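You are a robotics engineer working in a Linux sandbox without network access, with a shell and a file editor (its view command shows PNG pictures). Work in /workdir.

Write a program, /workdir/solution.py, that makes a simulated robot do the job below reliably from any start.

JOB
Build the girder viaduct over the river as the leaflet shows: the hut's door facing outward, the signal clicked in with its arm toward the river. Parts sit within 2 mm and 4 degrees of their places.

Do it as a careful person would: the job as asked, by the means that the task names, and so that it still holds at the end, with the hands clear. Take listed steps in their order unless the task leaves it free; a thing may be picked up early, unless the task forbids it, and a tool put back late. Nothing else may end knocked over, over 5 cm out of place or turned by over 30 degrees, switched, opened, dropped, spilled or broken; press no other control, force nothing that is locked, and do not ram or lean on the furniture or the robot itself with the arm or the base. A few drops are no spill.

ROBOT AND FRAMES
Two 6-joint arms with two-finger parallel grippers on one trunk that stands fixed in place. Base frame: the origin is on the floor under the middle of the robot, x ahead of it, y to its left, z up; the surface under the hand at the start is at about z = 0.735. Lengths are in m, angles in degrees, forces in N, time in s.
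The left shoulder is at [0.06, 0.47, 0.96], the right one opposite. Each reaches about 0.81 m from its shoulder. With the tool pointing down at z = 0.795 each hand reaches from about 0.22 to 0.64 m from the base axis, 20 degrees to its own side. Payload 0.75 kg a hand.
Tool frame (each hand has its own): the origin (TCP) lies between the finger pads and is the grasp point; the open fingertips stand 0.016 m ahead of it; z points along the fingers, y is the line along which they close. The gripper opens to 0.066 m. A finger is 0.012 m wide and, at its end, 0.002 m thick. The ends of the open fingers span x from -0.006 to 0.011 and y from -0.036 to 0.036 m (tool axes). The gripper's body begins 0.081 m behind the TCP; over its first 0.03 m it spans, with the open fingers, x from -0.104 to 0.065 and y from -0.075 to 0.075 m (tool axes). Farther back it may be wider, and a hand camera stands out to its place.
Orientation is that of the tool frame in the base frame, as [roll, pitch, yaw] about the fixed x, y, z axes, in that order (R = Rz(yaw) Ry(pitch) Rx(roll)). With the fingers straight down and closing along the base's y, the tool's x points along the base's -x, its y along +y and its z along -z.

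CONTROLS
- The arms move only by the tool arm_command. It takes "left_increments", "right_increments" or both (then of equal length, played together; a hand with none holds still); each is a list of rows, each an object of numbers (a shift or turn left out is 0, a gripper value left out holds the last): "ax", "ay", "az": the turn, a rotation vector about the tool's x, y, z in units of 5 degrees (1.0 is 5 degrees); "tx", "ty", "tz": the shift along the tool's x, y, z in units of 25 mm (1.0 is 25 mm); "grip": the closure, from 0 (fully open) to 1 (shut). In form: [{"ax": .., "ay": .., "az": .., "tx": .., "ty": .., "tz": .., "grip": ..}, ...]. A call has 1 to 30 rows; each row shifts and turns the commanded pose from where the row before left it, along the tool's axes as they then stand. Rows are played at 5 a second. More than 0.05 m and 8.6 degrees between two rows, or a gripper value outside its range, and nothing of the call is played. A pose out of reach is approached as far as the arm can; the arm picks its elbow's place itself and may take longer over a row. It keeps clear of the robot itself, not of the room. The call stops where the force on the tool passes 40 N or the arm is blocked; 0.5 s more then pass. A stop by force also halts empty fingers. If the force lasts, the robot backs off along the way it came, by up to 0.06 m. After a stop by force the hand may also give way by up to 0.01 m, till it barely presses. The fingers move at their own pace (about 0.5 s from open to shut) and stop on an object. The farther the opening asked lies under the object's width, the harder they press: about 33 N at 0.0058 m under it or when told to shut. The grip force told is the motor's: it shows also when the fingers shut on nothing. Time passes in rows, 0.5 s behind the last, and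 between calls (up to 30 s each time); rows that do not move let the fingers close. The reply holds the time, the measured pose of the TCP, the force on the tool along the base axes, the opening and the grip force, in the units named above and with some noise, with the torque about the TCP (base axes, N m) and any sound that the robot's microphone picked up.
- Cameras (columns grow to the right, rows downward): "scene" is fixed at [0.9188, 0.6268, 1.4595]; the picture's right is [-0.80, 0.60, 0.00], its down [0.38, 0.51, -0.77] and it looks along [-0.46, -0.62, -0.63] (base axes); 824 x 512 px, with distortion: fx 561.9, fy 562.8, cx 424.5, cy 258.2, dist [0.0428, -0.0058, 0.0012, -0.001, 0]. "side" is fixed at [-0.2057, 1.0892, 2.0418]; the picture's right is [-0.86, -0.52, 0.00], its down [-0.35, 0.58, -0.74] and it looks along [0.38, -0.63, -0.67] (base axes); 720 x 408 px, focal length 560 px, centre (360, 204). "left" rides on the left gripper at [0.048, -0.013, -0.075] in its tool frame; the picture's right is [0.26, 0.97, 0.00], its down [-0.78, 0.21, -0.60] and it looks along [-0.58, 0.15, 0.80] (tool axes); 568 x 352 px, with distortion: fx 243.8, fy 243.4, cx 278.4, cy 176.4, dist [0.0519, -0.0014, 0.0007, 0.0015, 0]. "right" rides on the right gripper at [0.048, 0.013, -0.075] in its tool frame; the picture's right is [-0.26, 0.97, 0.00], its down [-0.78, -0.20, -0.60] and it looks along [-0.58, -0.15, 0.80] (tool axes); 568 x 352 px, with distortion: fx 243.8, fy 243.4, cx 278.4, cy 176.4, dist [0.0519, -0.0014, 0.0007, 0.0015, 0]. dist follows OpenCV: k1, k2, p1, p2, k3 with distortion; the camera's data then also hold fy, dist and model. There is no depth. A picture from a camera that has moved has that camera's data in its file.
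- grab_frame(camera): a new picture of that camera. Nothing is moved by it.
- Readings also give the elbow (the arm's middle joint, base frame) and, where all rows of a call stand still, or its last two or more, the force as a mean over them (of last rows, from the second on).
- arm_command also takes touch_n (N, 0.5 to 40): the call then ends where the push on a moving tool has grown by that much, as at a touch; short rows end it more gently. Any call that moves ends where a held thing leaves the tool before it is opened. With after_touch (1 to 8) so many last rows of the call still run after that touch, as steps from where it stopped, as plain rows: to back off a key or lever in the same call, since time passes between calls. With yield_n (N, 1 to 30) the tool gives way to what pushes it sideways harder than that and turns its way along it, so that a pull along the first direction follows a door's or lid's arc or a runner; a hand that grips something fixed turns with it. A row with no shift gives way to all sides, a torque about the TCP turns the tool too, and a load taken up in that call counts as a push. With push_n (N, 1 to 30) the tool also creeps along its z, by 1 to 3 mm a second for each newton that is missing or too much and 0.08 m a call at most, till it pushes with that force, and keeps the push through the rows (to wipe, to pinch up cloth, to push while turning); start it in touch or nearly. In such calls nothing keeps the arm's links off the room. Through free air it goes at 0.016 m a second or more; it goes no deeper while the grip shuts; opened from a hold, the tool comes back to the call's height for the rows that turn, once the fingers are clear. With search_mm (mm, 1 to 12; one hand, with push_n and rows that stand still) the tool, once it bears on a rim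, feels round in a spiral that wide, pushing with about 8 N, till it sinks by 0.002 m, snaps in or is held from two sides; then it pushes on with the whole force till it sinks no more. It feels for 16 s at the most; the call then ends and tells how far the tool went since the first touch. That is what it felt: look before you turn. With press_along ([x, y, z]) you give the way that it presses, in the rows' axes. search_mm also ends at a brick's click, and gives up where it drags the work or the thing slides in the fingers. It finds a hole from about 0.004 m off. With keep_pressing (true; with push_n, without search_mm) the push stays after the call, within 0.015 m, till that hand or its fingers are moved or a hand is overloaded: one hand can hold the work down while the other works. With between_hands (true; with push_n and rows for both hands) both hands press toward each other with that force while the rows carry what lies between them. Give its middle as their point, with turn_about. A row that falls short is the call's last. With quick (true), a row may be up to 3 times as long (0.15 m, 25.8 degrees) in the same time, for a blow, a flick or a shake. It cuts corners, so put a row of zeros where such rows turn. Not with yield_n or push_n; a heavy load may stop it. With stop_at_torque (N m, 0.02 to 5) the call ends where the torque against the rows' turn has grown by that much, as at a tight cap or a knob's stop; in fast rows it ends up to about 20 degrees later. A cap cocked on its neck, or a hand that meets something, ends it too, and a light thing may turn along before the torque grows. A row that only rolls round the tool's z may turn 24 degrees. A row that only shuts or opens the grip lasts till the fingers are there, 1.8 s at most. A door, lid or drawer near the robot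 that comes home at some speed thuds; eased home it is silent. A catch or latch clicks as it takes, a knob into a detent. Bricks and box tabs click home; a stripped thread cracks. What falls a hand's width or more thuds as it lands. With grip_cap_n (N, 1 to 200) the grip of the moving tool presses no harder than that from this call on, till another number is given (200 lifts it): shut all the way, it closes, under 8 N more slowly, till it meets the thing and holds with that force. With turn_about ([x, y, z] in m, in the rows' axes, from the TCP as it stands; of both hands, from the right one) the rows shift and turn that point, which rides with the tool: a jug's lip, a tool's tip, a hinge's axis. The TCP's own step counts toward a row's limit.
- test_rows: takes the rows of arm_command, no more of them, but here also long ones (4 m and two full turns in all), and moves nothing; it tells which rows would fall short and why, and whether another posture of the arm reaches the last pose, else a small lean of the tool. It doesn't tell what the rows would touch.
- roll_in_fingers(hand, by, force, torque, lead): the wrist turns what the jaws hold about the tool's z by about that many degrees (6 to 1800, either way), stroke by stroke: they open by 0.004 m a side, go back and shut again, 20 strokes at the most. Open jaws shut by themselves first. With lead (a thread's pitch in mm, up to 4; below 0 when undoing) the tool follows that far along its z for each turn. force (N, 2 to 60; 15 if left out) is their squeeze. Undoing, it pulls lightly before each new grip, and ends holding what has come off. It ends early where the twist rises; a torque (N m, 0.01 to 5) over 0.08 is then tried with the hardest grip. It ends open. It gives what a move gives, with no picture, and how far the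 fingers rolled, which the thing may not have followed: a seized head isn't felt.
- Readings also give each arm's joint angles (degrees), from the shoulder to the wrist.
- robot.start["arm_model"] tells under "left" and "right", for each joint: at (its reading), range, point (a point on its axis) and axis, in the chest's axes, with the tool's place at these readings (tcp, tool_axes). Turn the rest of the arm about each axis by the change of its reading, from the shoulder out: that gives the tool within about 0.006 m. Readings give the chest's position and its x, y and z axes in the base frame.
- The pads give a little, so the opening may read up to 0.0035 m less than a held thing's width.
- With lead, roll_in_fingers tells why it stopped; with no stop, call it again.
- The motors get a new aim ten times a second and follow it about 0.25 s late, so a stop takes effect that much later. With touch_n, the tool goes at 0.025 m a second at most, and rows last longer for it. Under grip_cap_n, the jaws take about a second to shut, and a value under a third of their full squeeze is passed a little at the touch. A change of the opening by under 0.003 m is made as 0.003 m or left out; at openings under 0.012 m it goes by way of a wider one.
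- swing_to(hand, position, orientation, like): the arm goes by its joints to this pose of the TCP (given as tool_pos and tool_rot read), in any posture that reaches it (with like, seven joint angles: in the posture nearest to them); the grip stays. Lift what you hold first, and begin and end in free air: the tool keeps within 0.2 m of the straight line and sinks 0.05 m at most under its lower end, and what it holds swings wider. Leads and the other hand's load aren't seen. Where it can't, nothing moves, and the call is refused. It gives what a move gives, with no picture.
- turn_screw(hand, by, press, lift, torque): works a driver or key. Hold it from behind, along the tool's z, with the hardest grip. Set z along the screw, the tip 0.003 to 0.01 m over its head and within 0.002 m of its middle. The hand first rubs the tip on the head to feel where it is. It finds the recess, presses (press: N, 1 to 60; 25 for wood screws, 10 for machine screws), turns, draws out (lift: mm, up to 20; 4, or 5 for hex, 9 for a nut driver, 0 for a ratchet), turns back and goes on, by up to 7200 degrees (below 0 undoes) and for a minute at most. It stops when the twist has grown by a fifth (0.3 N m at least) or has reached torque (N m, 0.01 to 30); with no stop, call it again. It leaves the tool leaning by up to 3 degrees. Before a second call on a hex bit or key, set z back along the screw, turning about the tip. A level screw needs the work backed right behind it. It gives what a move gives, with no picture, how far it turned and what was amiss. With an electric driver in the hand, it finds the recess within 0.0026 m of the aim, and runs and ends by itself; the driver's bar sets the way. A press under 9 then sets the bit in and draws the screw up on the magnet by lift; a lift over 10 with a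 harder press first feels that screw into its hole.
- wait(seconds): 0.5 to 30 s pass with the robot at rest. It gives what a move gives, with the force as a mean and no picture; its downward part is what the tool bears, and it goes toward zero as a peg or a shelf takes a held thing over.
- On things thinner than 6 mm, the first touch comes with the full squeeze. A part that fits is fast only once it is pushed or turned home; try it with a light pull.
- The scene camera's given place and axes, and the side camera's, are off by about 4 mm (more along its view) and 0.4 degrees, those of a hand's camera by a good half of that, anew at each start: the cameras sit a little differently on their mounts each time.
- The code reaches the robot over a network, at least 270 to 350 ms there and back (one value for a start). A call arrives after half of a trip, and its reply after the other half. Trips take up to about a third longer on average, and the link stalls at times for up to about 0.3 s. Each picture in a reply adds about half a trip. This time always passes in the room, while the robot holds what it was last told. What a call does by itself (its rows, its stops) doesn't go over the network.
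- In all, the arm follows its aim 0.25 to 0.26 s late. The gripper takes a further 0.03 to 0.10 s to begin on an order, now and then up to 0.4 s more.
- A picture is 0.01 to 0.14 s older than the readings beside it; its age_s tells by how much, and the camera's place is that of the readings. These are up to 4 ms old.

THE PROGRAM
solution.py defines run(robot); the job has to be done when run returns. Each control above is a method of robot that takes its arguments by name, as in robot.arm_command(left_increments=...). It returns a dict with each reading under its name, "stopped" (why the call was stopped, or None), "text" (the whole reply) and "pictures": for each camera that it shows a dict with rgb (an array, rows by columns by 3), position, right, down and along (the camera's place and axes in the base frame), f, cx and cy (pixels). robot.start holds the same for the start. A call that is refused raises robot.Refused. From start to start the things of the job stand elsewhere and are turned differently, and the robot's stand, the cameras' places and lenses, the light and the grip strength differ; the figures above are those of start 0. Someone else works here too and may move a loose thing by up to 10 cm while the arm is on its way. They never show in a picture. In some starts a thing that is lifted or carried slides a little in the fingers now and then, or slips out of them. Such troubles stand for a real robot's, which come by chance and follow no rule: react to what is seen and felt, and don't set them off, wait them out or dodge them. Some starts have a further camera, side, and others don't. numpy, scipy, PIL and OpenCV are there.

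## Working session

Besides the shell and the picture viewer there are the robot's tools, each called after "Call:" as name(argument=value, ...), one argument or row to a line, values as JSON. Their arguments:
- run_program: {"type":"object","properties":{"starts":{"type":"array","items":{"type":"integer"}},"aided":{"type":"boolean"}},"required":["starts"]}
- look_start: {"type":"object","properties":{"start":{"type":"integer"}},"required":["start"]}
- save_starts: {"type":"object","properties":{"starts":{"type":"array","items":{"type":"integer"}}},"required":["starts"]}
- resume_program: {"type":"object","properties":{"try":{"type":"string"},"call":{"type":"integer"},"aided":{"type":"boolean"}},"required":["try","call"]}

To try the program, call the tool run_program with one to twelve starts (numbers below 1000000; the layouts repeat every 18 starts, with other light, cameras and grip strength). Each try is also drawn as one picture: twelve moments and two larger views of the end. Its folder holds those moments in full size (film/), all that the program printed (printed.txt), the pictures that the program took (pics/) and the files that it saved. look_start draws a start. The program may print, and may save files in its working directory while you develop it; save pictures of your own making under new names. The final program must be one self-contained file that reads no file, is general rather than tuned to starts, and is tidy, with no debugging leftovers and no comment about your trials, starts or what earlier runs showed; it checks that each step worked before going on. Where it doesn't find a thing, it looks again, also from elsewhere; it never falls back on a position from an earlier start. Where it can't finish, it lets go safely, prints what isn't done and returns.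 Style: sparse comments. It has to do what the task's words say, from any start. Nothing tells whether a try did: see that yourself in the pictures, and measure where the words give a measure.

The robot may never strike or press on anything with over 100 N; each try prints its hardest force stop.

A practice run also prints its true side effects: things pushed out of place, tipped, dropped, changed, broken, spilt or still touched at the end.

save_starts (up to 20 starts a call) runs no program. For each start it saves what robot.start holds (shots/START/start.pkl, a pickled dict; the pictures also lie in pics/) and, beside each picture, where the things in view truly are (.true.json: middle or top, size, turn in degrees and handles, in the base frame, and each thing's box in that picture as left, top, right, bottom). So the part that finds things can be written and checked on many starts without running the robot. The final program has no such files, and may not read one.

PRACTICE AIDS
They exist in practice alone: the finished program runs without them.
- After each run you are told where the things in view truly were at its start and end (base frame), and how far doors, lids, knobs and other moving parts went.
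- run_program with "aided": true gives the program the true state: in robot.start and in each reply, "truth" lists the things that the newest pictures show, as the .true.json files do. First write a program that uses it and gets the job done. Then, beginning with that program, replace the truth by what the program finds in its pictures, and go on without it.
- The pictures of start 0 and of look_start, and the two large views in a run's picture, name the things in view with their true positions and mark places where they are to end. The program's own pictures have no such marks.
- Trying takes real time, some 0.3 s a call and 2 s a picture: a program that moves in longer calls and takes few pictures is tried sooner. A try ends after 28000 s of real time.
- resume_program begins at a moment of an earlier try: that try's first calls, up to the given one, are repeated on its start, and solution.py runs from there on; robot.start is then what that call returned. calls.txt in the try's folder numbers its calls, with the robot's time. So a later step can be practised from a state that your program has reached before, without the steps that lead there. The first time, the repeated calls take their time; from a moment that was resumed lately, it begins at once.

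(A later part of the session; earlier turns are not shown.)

```bash
cd /workdir && wc -l src/*.py && cat src/f_arm.py src/i_rig.py
```

```text
    91 src/a_math.py
    23 src/b_tones.py
   145 src/c_solids.py
   191 src/d_parts.py
   194 src/e_view.py
   102 src/f_arm.py
   283 src/g_world.py
    83 src/h_space.py
   236 src/i_rig.py
   298 src/j_find.py
   205 src/k_plan.py
   325 src/l_skills.py
   271 src/m_main.py
  2447 total


# ---------------------------------------------------------------- arms

ELBOW, FORE, REACH = np.array([60.0, 0.0, 300.0]), 300.0, 199.7  # shoulder to elbow, to wrist, to the TCP
UPPER = np.linalg.norm(ELBOW)
KINK = np.arctan2(ELBOW[0], ELBOW[2])
LOWEST = np.array([-100, -60, 14, -150, 15, -171]) * DEG  # clear of the stops and of the singular postures
HIGHEST = np.array([100, 68.5, 152, 150, 122, 171]) * DEG
OPEN = 66.0
PINCH = np.array([3.4, 0, 15.0])  # where the fingers bear on a part, in the tool's frame
STICTION = np.array([0.15, 0.7, 0.3, 0.3, 0.3, 0.3]) * DEG  # how far a joint trails its command
SAG = np.array([0, -0.35, 0, 0, 0, 0]) * DEG
STIFFNESS = np.array([60, 260, 160, 25, 85, 25]) * 1000  # N mm to the radian


def chain(q):
    """Frames of the upper arm, the forearm, the wrist and the tool, seen from the shoulder."""
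    upper = rot(2, q[..., 0]) @ rot(1, q[..., 1])
    fore = upper @ rot(1, q[..., 2] - np.pi / 2)
    wrist = fore @ rot(0, q[..., 3])
    tool = wrist @ rot(1, q[..., 4]) @ rot(0, q[..., 5]) @ rot(1, np.pi / 2)
    elbow = upper @ ELBOW
    centre = elbow + FORE * fore[..., 0]
    return (frame(upper @ rot(1, KINK - np.pi / 2)), frame(fore, elbow), frame(wrist, centre),
            frame(tool, centre + REACH * tool[..., 2]))


def forward(q):
    return chain(q)[3]


def inverse(T):
    """Joint angles for tool poses seen from the shoulder; beyond its reach the elbow comes out straight."""
    w = T[..., :3, 3] - REACH * T[..., :3, 2]
    d = np.clip(np.linalg.norm(w, axis=-1), 20, UPPER + FORE - 1e-6)
    waist = np.arctan2(w[..., 1], w[..., 0])
    lean = np.arctan2(np.hypot(w[..., 0], w[..., 1]), w[..., 2])
    shoulder = lean - np.arccos((UPPER ** 2 + d * d - FORE ** 2) / (2 * UPPER * d)) - KINK
    elbow = np.pi + KINK - np.arccos((UPPER ** 2 + FORE ** 2 - d * d) / (2 * UPPER * FORE))
    M = np.swapaxes(rot(2, waist) @ rot(1, shoulder + elbow - np.pi / 2), -1, -2) @ T[..., :3, :3] @ rot(1, -np.pi / 2)
    return np.stack([waist, shoulder, elbow, np.arctan2(M[..., 1, 0], -M[..., 2, 0]),
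                     np.arccos(np.clip(M[..., 0, 0], -1, 1)), np.arctan2(M[..., 0, 1], M[..., 0, 2])], -1)


def leeway(q):
    """How far the joints are from the ends of their useful ranges; the elbow counts from 12 degrees short of straight."""
    low = np.maximum(LOWEST, [-9, -9, KINK + 12 * DEG, -9, -9, -9])
    return np.minimum(q - low, HIGHEST - q).min(-1)


class Rigid:
    """An estimated pose: in the base frame, or in the tool frame of the arm that carries it."""

    def __init__(self, local=None, arm=None):
        self.local, self.arm, self.slot = local, arm, None

    @property
    def pose(self):
        return self.arm.pose() @ self.local if self.arm else self.local


class Arm:
    """What an arm's motors read, what they were told, and how the true arm differs from that."""

    def __init__(self, hand, start):
        self.hand = hand
        self.shoulder = 1000 * (np.array(start["chest position"]) + start["arm_model"][hand]["point"][1])
        self.base = Rigid(frame(None, self.shoulder))
        self.bias, self.slack = np.zeros((2, 6))
        self.slot = self.held = self.gripped = None
        self.free = True  # not pressed off its aim by a touch
        self.dip = 0  # how far it is about to go down, which the other arm has to allow for
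        self.read(start)
        self.aim = self.arrival = self.joints  # arrival: as the last move ended, before the joints crept on
        self.drag = np.zeros(6)  # the friction that each joint has taken up, from -1 to 1
        self.camera = Rigid(inv(self.pose()) @ given_pose(start["pictures"][hand]), self)

    def read(self, reply):
        R = Rotation.from_euler("xyz", reply[self.hand + "_tool_rot"], degrees=True).as_matrix()
        self.joints = inverse(frame(R, 1000 * np.array(reply[self.hand + "_tool_pos"]) - self.shoulder))
        self.width = 1000 * reply[self.hand + "_width"]

    def frames(self, q=None):
        return [self.base.local @ T for T in chain((self.joints if q is None else q) + self.bias + self.slack)]

    def pose(self, q=None):
        return self.frames(q)[3]

    def solve(self, T):
        return inverse(inv(self.base.local) @ T) - self.bias - self.slack

    def jacobian(self):
        upper, fore, wrist, tool = self.frames()
        axes = np.array([self.base.local[:3, 2], upper[:3, 1], fore[:3, 1], fore[:3, 0], wrist[:3, 1], tool[:3, 2]])
        pivots = np.array([T[:3, 3] for T in (upper, upper, fore, wrist, wrist, wrist)])
        return np.r_[np.cross(axes, tool[:3, 3] - pivots).T, axes.T]

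    def solids(self, own_view=False):
        upper, fore, _, tool = self.frames()
        posed = [(FINGERS[s], tool @ frame(None, (0, s * self.width / 2, 0))) for s in SIDES]
        return posed if own_view else posed + [(PALMS[self.hand], tool), (FOREARM, fore), (UPPER_ARM, upper)]


# ---------------------------------------------------------------- moving and looking

ROW = ("tx", "ty", "tz", "ax", "ay", "az")
PARKED = np.array([0, -25, 100, 0, 80, 0]) * DEG


class Trouble(Exception):
    """A step could not be done as planned."""


def eased(count):
    return (1 - np.cos(np.pi * np.arange(1, count + 1) / count)) / 2


def pace(a, b):
    """Rows needed between two postures at a moderate speed."""
    T = forward(a + (b - a) * np.linspace(0, 1, 5)[:, None])
    length = np.linalg.norm(np.diff(T[:, :3, 3], axis=0), axis=1).max()
    angle = np.linalg.norm(logm(np.swapaxes(T[:-1, :3, :3], 1, 2) @ T[1:, :3, :3]), axis=1).max()
    return int(max(4 * length / 18, 4 * angle / (4 * DEG), np.abs(b - a).max() / (6 * DEG))) + 2


def joined(postures):
    return np.concatenate([a + (b - a) * eased(pace(a, b))[:, None] for a, b in zip(postures, postures[1:])])


class Rig:
    """Drives the arms and takes the pictures, keeping the world's estimate up to date."""

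    def __init__(self, robot):
        self.robot, self.world = robot, World(robot.start)
        self.arms = self.world.arms
        self.lenses = {hand: View(robot.start["pictures"][hand]) for hand in HANDS}
        self.spotter, self.snapped = None, False
        self.clock = 0
        self.clutter = self.fixtures = np.full(CELLS, TABLE, np.float32)
        self.fixtures[:int(170 / CELL)] = 850  # the robot's own stand
        for arm in self.arms.values():
            stamp(self.fixtures, COLUMN, frame(None, arm.shoulder))

    def other(self, arm):
        return self.arms[HANDS[arm.hand == "left"]]

    def terrain(self, without=(), extra=()):
        return Terrain(self.clutter, self.world.still_life(without) + list(extra))

    def read(self, reply):
        self.world.read(reply)
        self.clock = reply.get("clock", self.clock)
        heard = str(reply.get("heard"))
        self.snapped = (self.snapped or "snap" in heard or "click" in heard) and "pop" not in heard
        LOG("HEARD", reply["heard"]) if reply.get("heard") else None  #dev
        for arm in self.arms.values():
            if arm.held and arm.width < arm.gripped / 2:
                kind = arm.held.kind
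                self.world.lose(arm.held)
                raise Trouble("the %s slipped out of the %s hand" % (kind, arm.hand))

    def command(self, arm, aims, grip=None):
        """Plays these joint aims, one to a row."""
        for first in range(0, len(aims), 30):
            poses = forward(np.r_[[arm.aim], aims[first:first + 30]])
            rows = [dict(zip(ROW, np.r_[D[:3, 3] / 25, logm(D[:3, :3]) / (5 * DEG)].tolist()))
                    for D in inv(poses[:-1]) @ poses[1:]]
            if grip is not None:
                rows[0]["grip"] = float(np.clip(1 - grip / OPEN, 0, 1))
            try:
                reply = self.robot.arm_command(**{arm.hand + "_increments": rows})
            except self.robot.Refused as refusal:
                raise Trouble("the %s arm refuses: %s" % (arm.hand, refusal))
            why = reply["stopped"] or ("out of reach" if "out of reach" in reply["text"] else None)
            LOG("STOP", arm.hand, why, reply["text"].split("\n")[-1][:150]) if why else None  #dev
            try:
                self.read(reply)
            finally:
                arm.aim, arm.arrival = aims[first:first + 30][-1], arm.joints
                if why:
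                    arm.aim, arm.drag = arm.joints, -SAG / STICTION
            if why:
                self.world.jolt()
                raise Trouble("the %s arm stopped: %s" % (arm.hand, why))

    def aims_for(self, arm, postures):
        """Aims that lead through these postures, making up for the friction of each joint that turns back."""
        if arm.free:
            arm.aim = arm.arrival + SAG + STICTION * arm.drag
        aims, arm.free = [], True
        for step, q in zip(np.diff(np.r_[[arm.joints], postures], axis=0), postures):
            arm.drag = np.clip(arm.drag + np.clip(step / (0.03 * DEG), -1, 1), -1, 1)
            aims.append(q + SAG + STICTION * arm.drag)
        return np.array(aims)

    def follow(self, arm, postures, grip=None):
        self.command(arm, self.aims_for(arm, postures), grip)

    def blocked(self, arm, postures, terrain, shape, extra):
        """For each posture, whether the arm comes nearer to something than the margins, raised by extra, allow."""
        _, fore, _, tool = arm.frames(postures)
        extra = np.broadcast_to(extra, len(postures))[:, None]
        bad = terrain.room(tool, shape[0], shape[1] + extra) < 0
        axis = np.linspace(0, FORE, 6)[:, None] * (1, 0, 0)
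        bad |= terrain.room(fore, axis, np.full(6, 5)) < 0
        if arm.held:  # keep it over the table, in case it should fall
            bad |= (apply(inv(self.world.board.pose), tool[:, :3, 3])[:, 1] < -205) & (extra[:, 0] > 2)
        other = self.other(arm)
        theirs = other.solids() + ([(other.held.model, other.held.pose)] if other.held else [])
        theirs = np.concatenate([apply(T, model.solids) for model, T in theirs])
        theirs = np.r_[theirs, theirs - other.dip * UP] if other.dip else theirs
        mine = np.concatenate([apply(tool, shape[0][::5]), apply(fore, axis)], 1)
        near = ((mine > theirs.min((0, 1)) - 70) & (mine < theirs.max((0, 1)) + 70)).all(2)
        slack = np.full(near.shape, -1e9)
        slack[near] = depth_in(theirs, mine[near])
        slack[:, -6:] += 35
        return bad | (slack.max(1) > -3 - 9 * extra[:, 0])

    def route(self, arm, goal, terrain, shape):
        """The postures of a short way to the goal that keeps well clear of things, and more closely near its ends."""
        ends = arm.pose(np.array([arm.joints, goal]))

        def clear(a, b, most):
            q = a + (b - a) * np.linspace(0, 1, 3 * pace(a, b))[:, None]
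            away = np.linalg.norm((arm.pose(q)[:, None] - ends) * (42, 42, 42, 1), axis=(2, 3)).min(1)
            extra = np.minimum(np.searchsorted((14, 30, 55), away), most)
            return not self.blocked(arm, q[away > 5], terrain, shape, extra[away > 5]).any()

        def exits(q, T, most):
            inward = unit((arm.base.local[:3, 3] - T[:3, 3]) * (1, 1, 0))
            moves = [h * UP + d * inward - b * T[:3, 2] for h in (0, 25, 55, 100, 160, 240)
                     for d, b in ((0, 0), (0, 45), (70, 0), (160, 0))][1:]
            postures = np.clip(arm.solve(np.array([shifted(T, m) for m in moves])), LOWEST, HIGHEST)
            return [q] + [p for p in postures if clear(q, p, most)]

        for most in (3, 2, 1, 0):
            if clear(arm.joints, goal, most):
                return [arm.joints, goal]
            pairs = list(itertools.product(exits(arm.joints, ends[0], most), exits(goal, ends[1], most)))
            ways = np.array([(arm.joints, a, b, goal) for a, b in pairs])
            lengths = np.linalg.norm(np.diff(arm.pose(ways)[..., :3, 3], axis=1), axis=2).sum(1)
            for way in ways[np.argsort(lengths)]:
                if clear(way[1], way[2], most):
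                    return [q for k, q in enumerate(way) if k == 0 or (q != way[k - 1]).any()]
        return None

    def back_off(self, arm, distance):
        T = arm.pose()
        way = distance * (UP if arm.held else unit(0.3 * UP - T[:3, 2]))
        postures = arm.solve(np.array([shifted(T, way * t) for t in eased(2 + int(distance / 5))]))
        self.follow(arm, np.clip(postures, np.minimum(LOWEST, arm.joints), np.maximum(HIGHEST, arm.joints)))

    def travel(self, arm, goal, terrain=None, grip=None):
        terrain = terrain or self.terrain()
        shape = probe(arm.hand, arm.width if grip is None else grip, arm.held and (arm.held.kind, arm.held.local))
        way = self.route(arm, goal, terrain, shape)
        if not way and self.blocked(arm, arm.joints[None], terrain, shape, 1)[0]:
            self.back_off(arm, 35)
            way = self.route(arm, goal, terrain, shape)
        if not way:
            raise Trouble("no free way for the %s arm" % arm.hand)
        self.follow(arm, joined(way), grip)

    def park(self, arm):
        if arm is self.spotter:
            self.spotter = None
        if np.abs(arm.joints - PARKED).max() > 8 * DEG:
            self.travel(arm, PARKED)

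    def picture(self, camera):
        self.read(self.robot.wait(seconds=0.5))
        return View(self.robot.grab_frame(camera=camera)["pictures"][camera])

    def look(self, camera, focus=None):
        view = self.picture(camera)
        before = inv(focus.arm.pose() if focus.arm else self.world.river.pose) @ focus.pose if focus else None  #dev
        view.camera, view.share = camera, self.world.observe(view, camera, focus)
        LOG("look", camera, view.share, *((focus.kind, focus.support, "moved", degs(offset(before, inv(focus.arm.pose() if focus.arm else self.world.river.pose) @ focus.pose))) if focus else ()), [(b.kind, round(float(b.support), 2)) for b in self.world.parts if b.local is not None and b.support is not None and b.support < 0.42] or "")  #dev
        SHOW(self.world, view)  #dev
        if focus:
            focus.eyes = [view.pose[:3, 3]] + focus.eyes[:2]
        view.arms = self.world.moving(camera)
        view.joints = self.arms[camera].joints if camera in HANDS else None
        return view

    def restate(self, view):
        """Brings an older picture's pose up to what is now known of its camera and arm."""
        camera, old = self.world.cameras[view.camera], view.pose
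        view.pose = camera.arm.pose(view.joints) @ camera.local if camera.arm else camera.pose
        if camera.arm:
            view.arms = [(model, view.pose @ inv(old) @ T) for model, T in view.arms]

    def viewpoints(self, arm, focus, distance, elevations, terrain, extra=3):
        """Free postures in which the hand's camera has the focus in the half of its picture that the fingers leave clear."""
        turn, dip, spin = np.array(list(itertools.product(range(0, 360, 20), elevations, range(0, 360, 30)))).T * DEG
        R = rot(2, turn) @ rot(1, np.pi / 2 + dip) @ rot(2, spin)
        q = arm.solve(frame(R @ rot(0, -15 * DEG), focus - distance * R[:, :, 2]) @ inv(arm.camera.local))
        q = q[(leeway(q) > 4 * DEG) & (np.abs(q[:, 3]) < 100 * DEG)]
        return q[~self.blocked(arm, q, terrain, probe(arm.hand, arm.width), extra)] if len(q) else q

    def sightlines(self, arm, postures, points):
        """For each posture and point: pixels to the millimetre, zero if out of sight, and the direction of the look."""
        cameras = arm.pose(postures) @ arm.camera.local
        local = apply(inv(cameras), points)
        x, y = np.moveaxis(local[..., :2] / np.maximum(local[..., 2:], 1), -1, 0)
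        shown = (np.abs(x) < 1) & (np.abs(y) < 0.62) & ((y < -0.08) | (np.abs(x) > 0.62))
        lines = points - cameras[:, None, :3, 3]
        return shown * 244 / np.linalg.norm(lines, axis=2), unit(lines)

    def vantages(self, arm, body, terrain):
        """Postures for a look at this part, each with the doubt that would be left after it."""
        world, view = self.world, self.lenses[arm.hand]
        focus = apply(body.pose, body.model.middle[None] * (1, 1, 0.6))[0]
        postures = np.concatenate([self.viewpoints(arm, focus, distance, (20, 35, 55), terrain) for distance in (150, 210, 280)])
        A = world.relative(body, world.river)
        known = np.linalg.inv(4 * A @ world.P @ A.T + spread(0.1, 0.1) * (1 if body.step is None else 100))
        earlier = unit(np.reshape(body.eyes, (-1, 3)) - focus)
        scenery, options = world.still_life() + world.moving(arm.hand), []
        for q in postures[world.rng.permutation(len(postures))[:50]]:
            view.pose = arm.pose(q) @ arm.camera.local
            edges = Edges(Stage(view, scenery), body.model, body.pose)
            if edges.contrast.sum() > 2 * ENOUGH:
                J = edges.jacobian
                left = np.linalg.inv(known + J.T @ (J * edges.precision(0.7 * edges.contrast, 0.8)[:, None]))
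                stale = np.exp((earlier @ unit(view.pose[:3, 3] - focus) - 1) / 0.1).sum()
                options.append((np.diag(left) @ (1, 1, 1, 900, 900, 900) * (1 + stale + 0.05 * np.abs(q - arm.joints).sum()), arm, q))
        return options

    def go_and_see(self, arms, body):
        """Takes one of these hands to where it sees this part well; gives that arm, if any can."""
        terrain = self.terrain()
        options = [option for arm in arms for option in self.vantages(arm, body, terrain)]
        for _, arm, q in sorted(options, key=lambda option: option[0])[:4]:
            if self.route(arm, q, terrain, probe(arm.hand, arm.width)):
                self.travel(arm, q, terrain)
                return arm
        return None
```

```bash
cd /workdir && cat src/l_skills.py
```

```text
# ---------------------------------------------------------------- handling a part

SPARE = np.array([0.3, 1.3, 0.8, 0.5, 0.5, 0.6]) * DEG  # more than the play of each joint
AROUND = rot(2, np.arange(12) * 30 * DEG)[:, :, 0]
PECKS = 14
SWERVE = 0.2  # the hand swings outward by this much over the last millimetres down


def sole(kind):
    points = PART_STUDS[kind]
    return points[points[:, 2] < 0.1]


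class Fitter(Rig):
    """Takes, passes and sets parts."""

    def glide(self, arm, goal, step=6):
        start = arm.pose()
        d = offset(start, goal)
        count = int(np.linalg.norm(d * (1, 1, 1, 150, 150, 150)) / step) + 2
        self.follow(arm, arm.solve(np.array([nudged(start, d * t) for t in eased(count)])))

    def line_up(self, arm, goal, back, sides):
        """Stops behind the goal and a little aside, so that no joint has to turn back on the way in; gives that side."""
        q = arm.solve(goal)
        starts = arm.solve(np.array([shifted(goal, back + side) for side in sides]))
        runs, straight = q - starts, q - arm.solve(shifted(goal, back))
        merit = np.where(np.abs(straight) > 0.4 * DEG, runs * np.sign(straight), np.abs(runs))
        k = np.argmax((merit / (0.15, 0.4, 0.6, 1, 0.6, 1))[:, [0, 1, 2, 4]].min(1))
        start, top = starts[k], starts[k] - np.sign(runs[k]) * np.maximum(SPARE, np.abs(runs[k]) * 10 / np.linalg.norm(back))
        rise = max(0, (arm.pose(start) - arm.pose())[:3, 3] @ unit(back))
        clear = arm.solve(shifted(arm.pose(), rise * unit(back)))
        legs = [np.linspace(a, b, 2 + int(np.abs(b - a).max() / (2.5 * DEG)) + 1)[1:] for a, b in ((arm.joints, clear), (clear, top))]
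        aims = self.aims_for(arm, np.concatenate(legs[int(rise == 0):] + [np.linspace(top, start, 7)]))
        a, b = forward(aims[-2:])  # the controller saves up small turns: leave it half way between its limits
        centred = inverse(nudged(b, np.r_[0, 0, 0, 0.27 * DEG * unit(offset(a, b)[3:])]))
        self.command(arm, np.insert(aims, -1, centred, 0))
        return sides[k]

    def inch(self, arm, target, point, way=UP):
        """Shifts a point that rides with the tool to the target, above all across the way, turning no main joint back."""
        miss = target - apply(arm.pose(arm.arrival), point[None])[0]
        A = forward(arm.aim)
        turns = (inverse(shifted(np.array([A] * 3), np.eye(3) / 10)) - arm.aim)[:, :3].T
        moves, weights = np.linalg.pinv(turns) * np.sign(arm.drag[:3]), np.eye(3) - 0.65 * np.outer(way, way)
        move = moves @ nnls(weights @ moves, weights @ miss)[0]
        shares = np.linspace(0, 1, 2 + int(np.linalg.norm(move) / 3.5))[1:]
        self.command(arm, np.array([inverse(shifted(A, move * t)) for t in shares]))

    def set_grip(self, arm, width):
        self.command(arm, np.array([arm.aim]), width)

    def check(self, arm, body, mm, deg):
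        """Looks at a part that may have moved about this much, also from a spotting hand; tells whether it was seen well."""
        self.world.loosen(body, mm, deg)
        best = 0
        for hand in [arm.hand] + ([self.spotter.hand] if self.spotter else []):
            self.look(hand, body)
            best = max(best, body.support or 0)
        return best >= SURE

    def post(self, arm):
        """Has the other hand watch what this one holds."""
        if not self.spotter:
            self.spotter = self.go_and_see([self.other(arm)], arm.held)
        return self.spotter

    def watch(self, arm, mm, deg):
        """Makes sure how the held part lies in the fingers."""
        body = arm.held
        if not (self.check(arm, body, mm, deg) or self.post(arm) and self.check(arm, body, 2, 5)):
            body.unwanted = True
            raise Trouble("it is not clear how the %s lies in the hand" % body.kind)

    def idle(self):
        return [arm for arm in self.arms.values() if not arm.held]

    def examine(self, body):
        """Looks at a loose part from close by; counts it as missing unless it shows well."""
        seen = 0
        for _ in range(3):
            arm = self.go_and_see(self.idle(), body) if seen < 2 else None
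            if arm:
                seen += self.check(arm, body, *((0.3, 0.5) if seen else (1.5, 2)))
        body.misses = 0
        if not seen:
            self.world.lose(body)

    def verify(self, body, arm=None):
        """Looks whether a built part sits in its place, first from where this arm is; if not, it counts as loose."""
        votes, needed = 0, 1 + body.suspect
        for _ in range(3 + needed):
            arm = arm or self.go_and_see(self.idle(), body)
            body.misses = 0
            if arm:
                self.look(arm.hand, body)
                votes += -1 if self.world.amiss(body) else (body.support or 0) >= SURE
            arm = None
            if not -2 < votes < needed:
                break
        LOG("   verified", body.kind, votes)  #dev
        body.misses, body.suspect = 0, False
        if votes < 0:
            body.step = None
            self.examine(body)

    def open(self, arm, gap):
        self.set_grip(arm, min(arm.width + 2 * gap + 1, OPEN))
        arm.free = False

    def withdraw(self, arm, distance=RUN_UP):
        self.glide(arm, backed(arm.pose(), distance), 5)

    def run_up(self, arm, body, grasp, opening):
        """How far behind a grasp the open fingers have to stop to be well clear of things."""
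        backs = RUN_UP + 13 * np.arange(4)
        poses = np.array([backed(grasp, back) for back in backs])
        q, terrain, shape = arm.solve(body.pose @ poses), self.terrain(), probe(arm.hand, opening)
        possible = (leeway(q) > 2 * DEG) & ~self.blocked(arm, q, terrain, shape, 1)
        clear = 1 + 2 * (overlap(body.kind, poses, opening) < -9) + ~self.blocked(arm, q, terrain, shape, 2)
        return backs[np.argmax(possible * clear)]

    def take(self, arm, body, grasp, width, gap):
        """Shuts the fingers on a part, from this pose of the tool on it."""
        planned, opening = body.pose @ grasp, min(width + 2 * gap, OPEN)
        run = self.run_up(arm, body, grasp, opening)
        self.travel(arm, arm.solve(backed(planned, run)), grip=opening)
        if not self.check(arm, body, 1, 1.5):
            if not body.arm:
                self.world.lose(body)
            raise Trouble("the %s is not where it was" % body.kind)
        goal = body.pose @ grasp
        if np.linalg.norm(offset(planned, goal) * (1, 1, 1, 60, 60, 60)) > 14:
            raise Trouble("the %s has moved" % body.kind)
        try:
            way, near = goal[:3, 2], run - 14
            side = self.line_up(arm, goal, -near * way, 2.2 * AROUND @ goal[:3, :3].T)
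            for back in [*np.linspace(near, 5, 1 + int(near / 10))[1:], 0]:
                self.inch(arm, goal[:3, 3] - back * way + back / near * side, np.zeros(3), way)
            miss = (inv(goal) @ arm.pose())[:3, 3]  #dev
            try:
                self.set_grip(arm, 0)
            except Trouble:
                self.set_grip(arm, 0)
            LOG("shut", arm.width, width, miss, run)  #dev
            if not -3.5 < arm.width - width < 1.5 + 0.1 * width or arm.width < 1.5:
                raise Trouble("the fingers did not shut on the " + body.kind)
        except Trouble:
            self.set_grip(arm, opening)
            self.withdraw(arm, run)
            if body.local is not None:
                self.world.loosen(body, 3, 5)
            raise

    def pick(self, plan):
        (arm, k, _), body = plan.legs[0], plan.body
        grasp = inv(body.pose) @ plan.picks[arm].tools[k]
        self.park(self.other(arm))
        body.failures.append((arm, "take", plan.poses[k]))
        self.take(arm, body, grasp, plan.widths[k], plan.picks[arm].gaps[k])
        body.failures.pop()
        self.world.attach(body, arm, plan.poses[k])
        self.glide(arm, shifted(arm.pose(), 28 * UP), 5)
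        self.watch(arm, 0.3, 1)

    def hand_over(self, plan):
        (taker, k, air), body = plan.legs[1], plan.body
        giver = body.arm
        self.park(taker)
        body.failures.append((taker, "pass", plan.poses[k]))
        self.travel(giver, giver.solve(air @ inv(body.local)))
        self.check(giver, body, 1, 3)
        self.take(taker, body, plan.poses[k], plan.widths[k], GAPS[0])
        body.failures.pop()
        self.world.attach(body, taker, plan.poses[k])
        self.open(giver, GAPS[0])
        self.withdraw(giver)
        self.park(giver)
        self.watch(taker, 0.5, 2)

    def bearers(self, step):
        return [b for b in self.world.parts if b.step in BEARERS.get(step, ())]

    def laden(self, body):
        return any(body in self.bearers(b.step) for b in self.world.parts)

    def distrust(self, step):
        for body in self.bearers(step):
            body.suspect = True

    def bedding(self, step):
        """How far the parts on which this one will rest stand off their own places."""
        kind, place = LEAFLET[step]
        feet, shifts = apply(self.world.river.pose @ place, sole(kind)) - UP, [np.zeros(3)]
        for body in self.bearers(step):
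            if body.misses > 2 and not self.laden(body):
                raise Trouble("the %s under the %s may have been disturbed" % (body.kind, kind))
            seat = self.world.misfit(body, body.step)[1]
            under = feet[depth_in(body.model.solids, apply(inv(seat), feet)) > -2]
            shifts.append((apply(body.pose @ inv(seat), under) - under).mean(0) * (1, 1, 0))
        return np.mean(shifts[1:] or shifts, 0)

    def peck(self, arm, body, place, trim, fresh):
        """Lowers the held part once onto its place, given in the river's frame; tells whether it has gone in."""
        river, feet = self.world.river, sole(body.kind)
        wall = WALLS.get(body.kind, POCKET_DEPTH)
        sides = 2.6 * AROUND if wall == POCKET_DEPTH else np.array([(-1.4 * np.sign(place[0, 3]), 5 * s, 0) for s in SIDES])

        def miss():
            return offset(river.pose @ place, body.pose)

        def lower(height, aside=0):
            self.inch(arm, (river.pose @ place)[:3, 3] + height * UP + trim + aside, body.local[:3, 3])
            LOG("      ", height, degs(miss()))  #dev

        for _ in range(3):
            goal = shifted(river.pose @ place, POCKET_DEPTH * UP + trim) @ inv(body.local)
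            if np.linalg.norm(offset(goal, arm.pose())[3:]) > 12 * DEG or leeway(arm.solve(goal)) < -DEG:
                raise Trouble("the %s has turned in the fingers" % body.kind)
            side = self.line_up(arm, goal, (wall + 7) * UP, sides @ river.pose[:3, :3].T)
            if not fresh:
                self.watch(arm, 0.5, 2.5)
                fresh = True
            LOG("   top", degs(miss()))  #dev
            ends = np.cross(miss()[3:], feet @ body.pose[:3, :3].T)
            if np.abs(ends[:, :2]).max() < 0.3 and np.abs(miss()[3:5]).max() < 0.9 * DEG:
                break
        for height in sorted({wall + 8.5, wall + 5.5, wall + 2.5, min(wall + 2.5, 20.5), 11.5, 8.5, POCKET_DEPTH}, reverse=True):
            arm.free = height > POCKET_DEPTH
            lower(height, side * (height - POCKET_DEPTH) / (wall + 7))
            if POCKET_DEPTH < height < wall < height + 6:
                self.watch(arm, 0.3, 2)
            if miss()[2] > height + 4 or np.abs(miss()[3:]).max() > 2 * DEG:
                arm.free = False
                return False
        for height in (2.5, 1, 0):
            lower(height)
            if self.snapped and body.kind == "signal":
                return True
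            if miss()[2] > 5:
                break
            self.watch(arm, 0.7, 2.5)
            proud = (apply(inv(river.pose) @ body.pose, feet) - apply(place, feet))[:, 2].max()
            LOG("   proud", proud, degs(miss()))  #dev
            if proud < 3.2:
                return body.kind != "signal" or self.click(arm)
            if proud > 5:
                break
        return False

    def click(self, arm):
        """Presses straight down, harder and harder, until the click is heard."""
        rest = arm.joints
        lean = arm.jacobian()[2] / -STIFFNESS
        for force in range(8, 35, 4):
            if not self.snapped:
                self.command(arm, np.linspace(arm.aim, rest + force * lean, 4)[1:])
                LOG("   press", force, (arm.joints - rest) / DEG, force * lean / DEG, degs(offset(arm.pose(rest), arm.pose())))  #dev
                if np.linalg.norm((arm.pose() - arm.pose(rest))[:2, 3]) > 5:
                    break
        self.command(arm, np.linspace(arm.aim, rest, 5)[1:])
        self.world.jolt()
        return self.snapped

    def seat(self, plan, step):
        world, body, arm = self.world, plan.body, plan.body.arm
        place = inv(world.river.pose) @ plan.end
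        wall = WALLS.get(body.kind, POCKET_DEPTH)
        body.failures.append((arm, "set", inv(body.local)))
        self.park(self.other(arm))
        self.travel(arm, arm.solve(shifted(plan.end, (wall + 20) * UP) @ inv(body.local)))
        arm.dip = 25
        self.snapped &= body.kind != "signal"
        trim = SWERVE * unit((arm.base.local[:3, 3] - body.pose[:3, 3]) * (1, 1, 0))
        try:
            self.watch(arm, 0.5, 1.5)
            for n in range(PECKS):
                if n == 2:
                    self.glide(arm, shifted(arm.pose(), (wall + 13) * UP), 5)
                    arm.dip = wall + 20
                    self.post(arm)
                vary = 0.25 * np.sqrt(max(n - 4, 0)) * rot(2, 2.4 * n)[:, 0]
                aim = shifted(place, (self.bedding(step) + vary) @ world.river.pose[:3, :3])
                if self.peck(arm, body, aim, trim, n == 0):
                    break
                miss = offset(world.river.pose @ aim, body.pose)[:3]
                trim = trim - np.clip(miss, -1.2, 1.2) * (1, 1, 0) * (miss[2] < POCKET_DEPTH + 1) / (n + 4)
            else:
                raise Trouble("the %s does not go in" % body.kind)
        except Trouble:
            self.distrust(step)
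            self.back_off(arm, wall + 20)
            raise
        finally:
            arm.dip = 0
        LOG("IN", body.kind, "after", n + 1, "trim", trim)  #dev
        body.failures.pop()
        self.let_go(arm, plan.gap, world.misfit(body, step)[1], step)
        self.verify(body, arm)
        if body.step is None and (body.local is None or world.misfit(body, step)[0] > 1):
            self.distrust(step)
            raise Trouble("the %s does not sit right" % body.kind)
        LOG("   misfit", degs(offset(world.misfit(body, step)[1], body.pose)))  #dev

    def lay_down(self, plan):
        body, arm = plan.body, plan.body.arm
        self.park(self.other(arm))
        self.travel(arm, arm.solve(shifted(plan.end, 25 * UP) @ inv(body.local)))
        spare = 1.5 if self.check(arm, body, 1, 3) else 6
        self.glide(arm, shifted(plan.end, 10 * UP) @ inv(body.local), 4)
        self.inch(arm, plan.end[:3, 3] + spare * UP, body.local[:3, 3])
        self.let_go(arm, plan.gap, plan.goal)
        if not self.check(arm, body, 1, 1.5):
            self.examine(body)

    def let_go(self, arm, gap, rest, step=None):
        """Leaves the held part, which should come to rest in this pose; it is in doubt until it has been seen there."""
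        body, arm.held = arm.held, None
        body.unwanted, body.suspect, body.step, body.misses = False, False, step, 2
        self.world.put(body, rest, spread(0.3, 0.5), self.world.river)
        self.open(arm, gap)
        self.park(self.other(arm))
        self.withdraw(arm)
```

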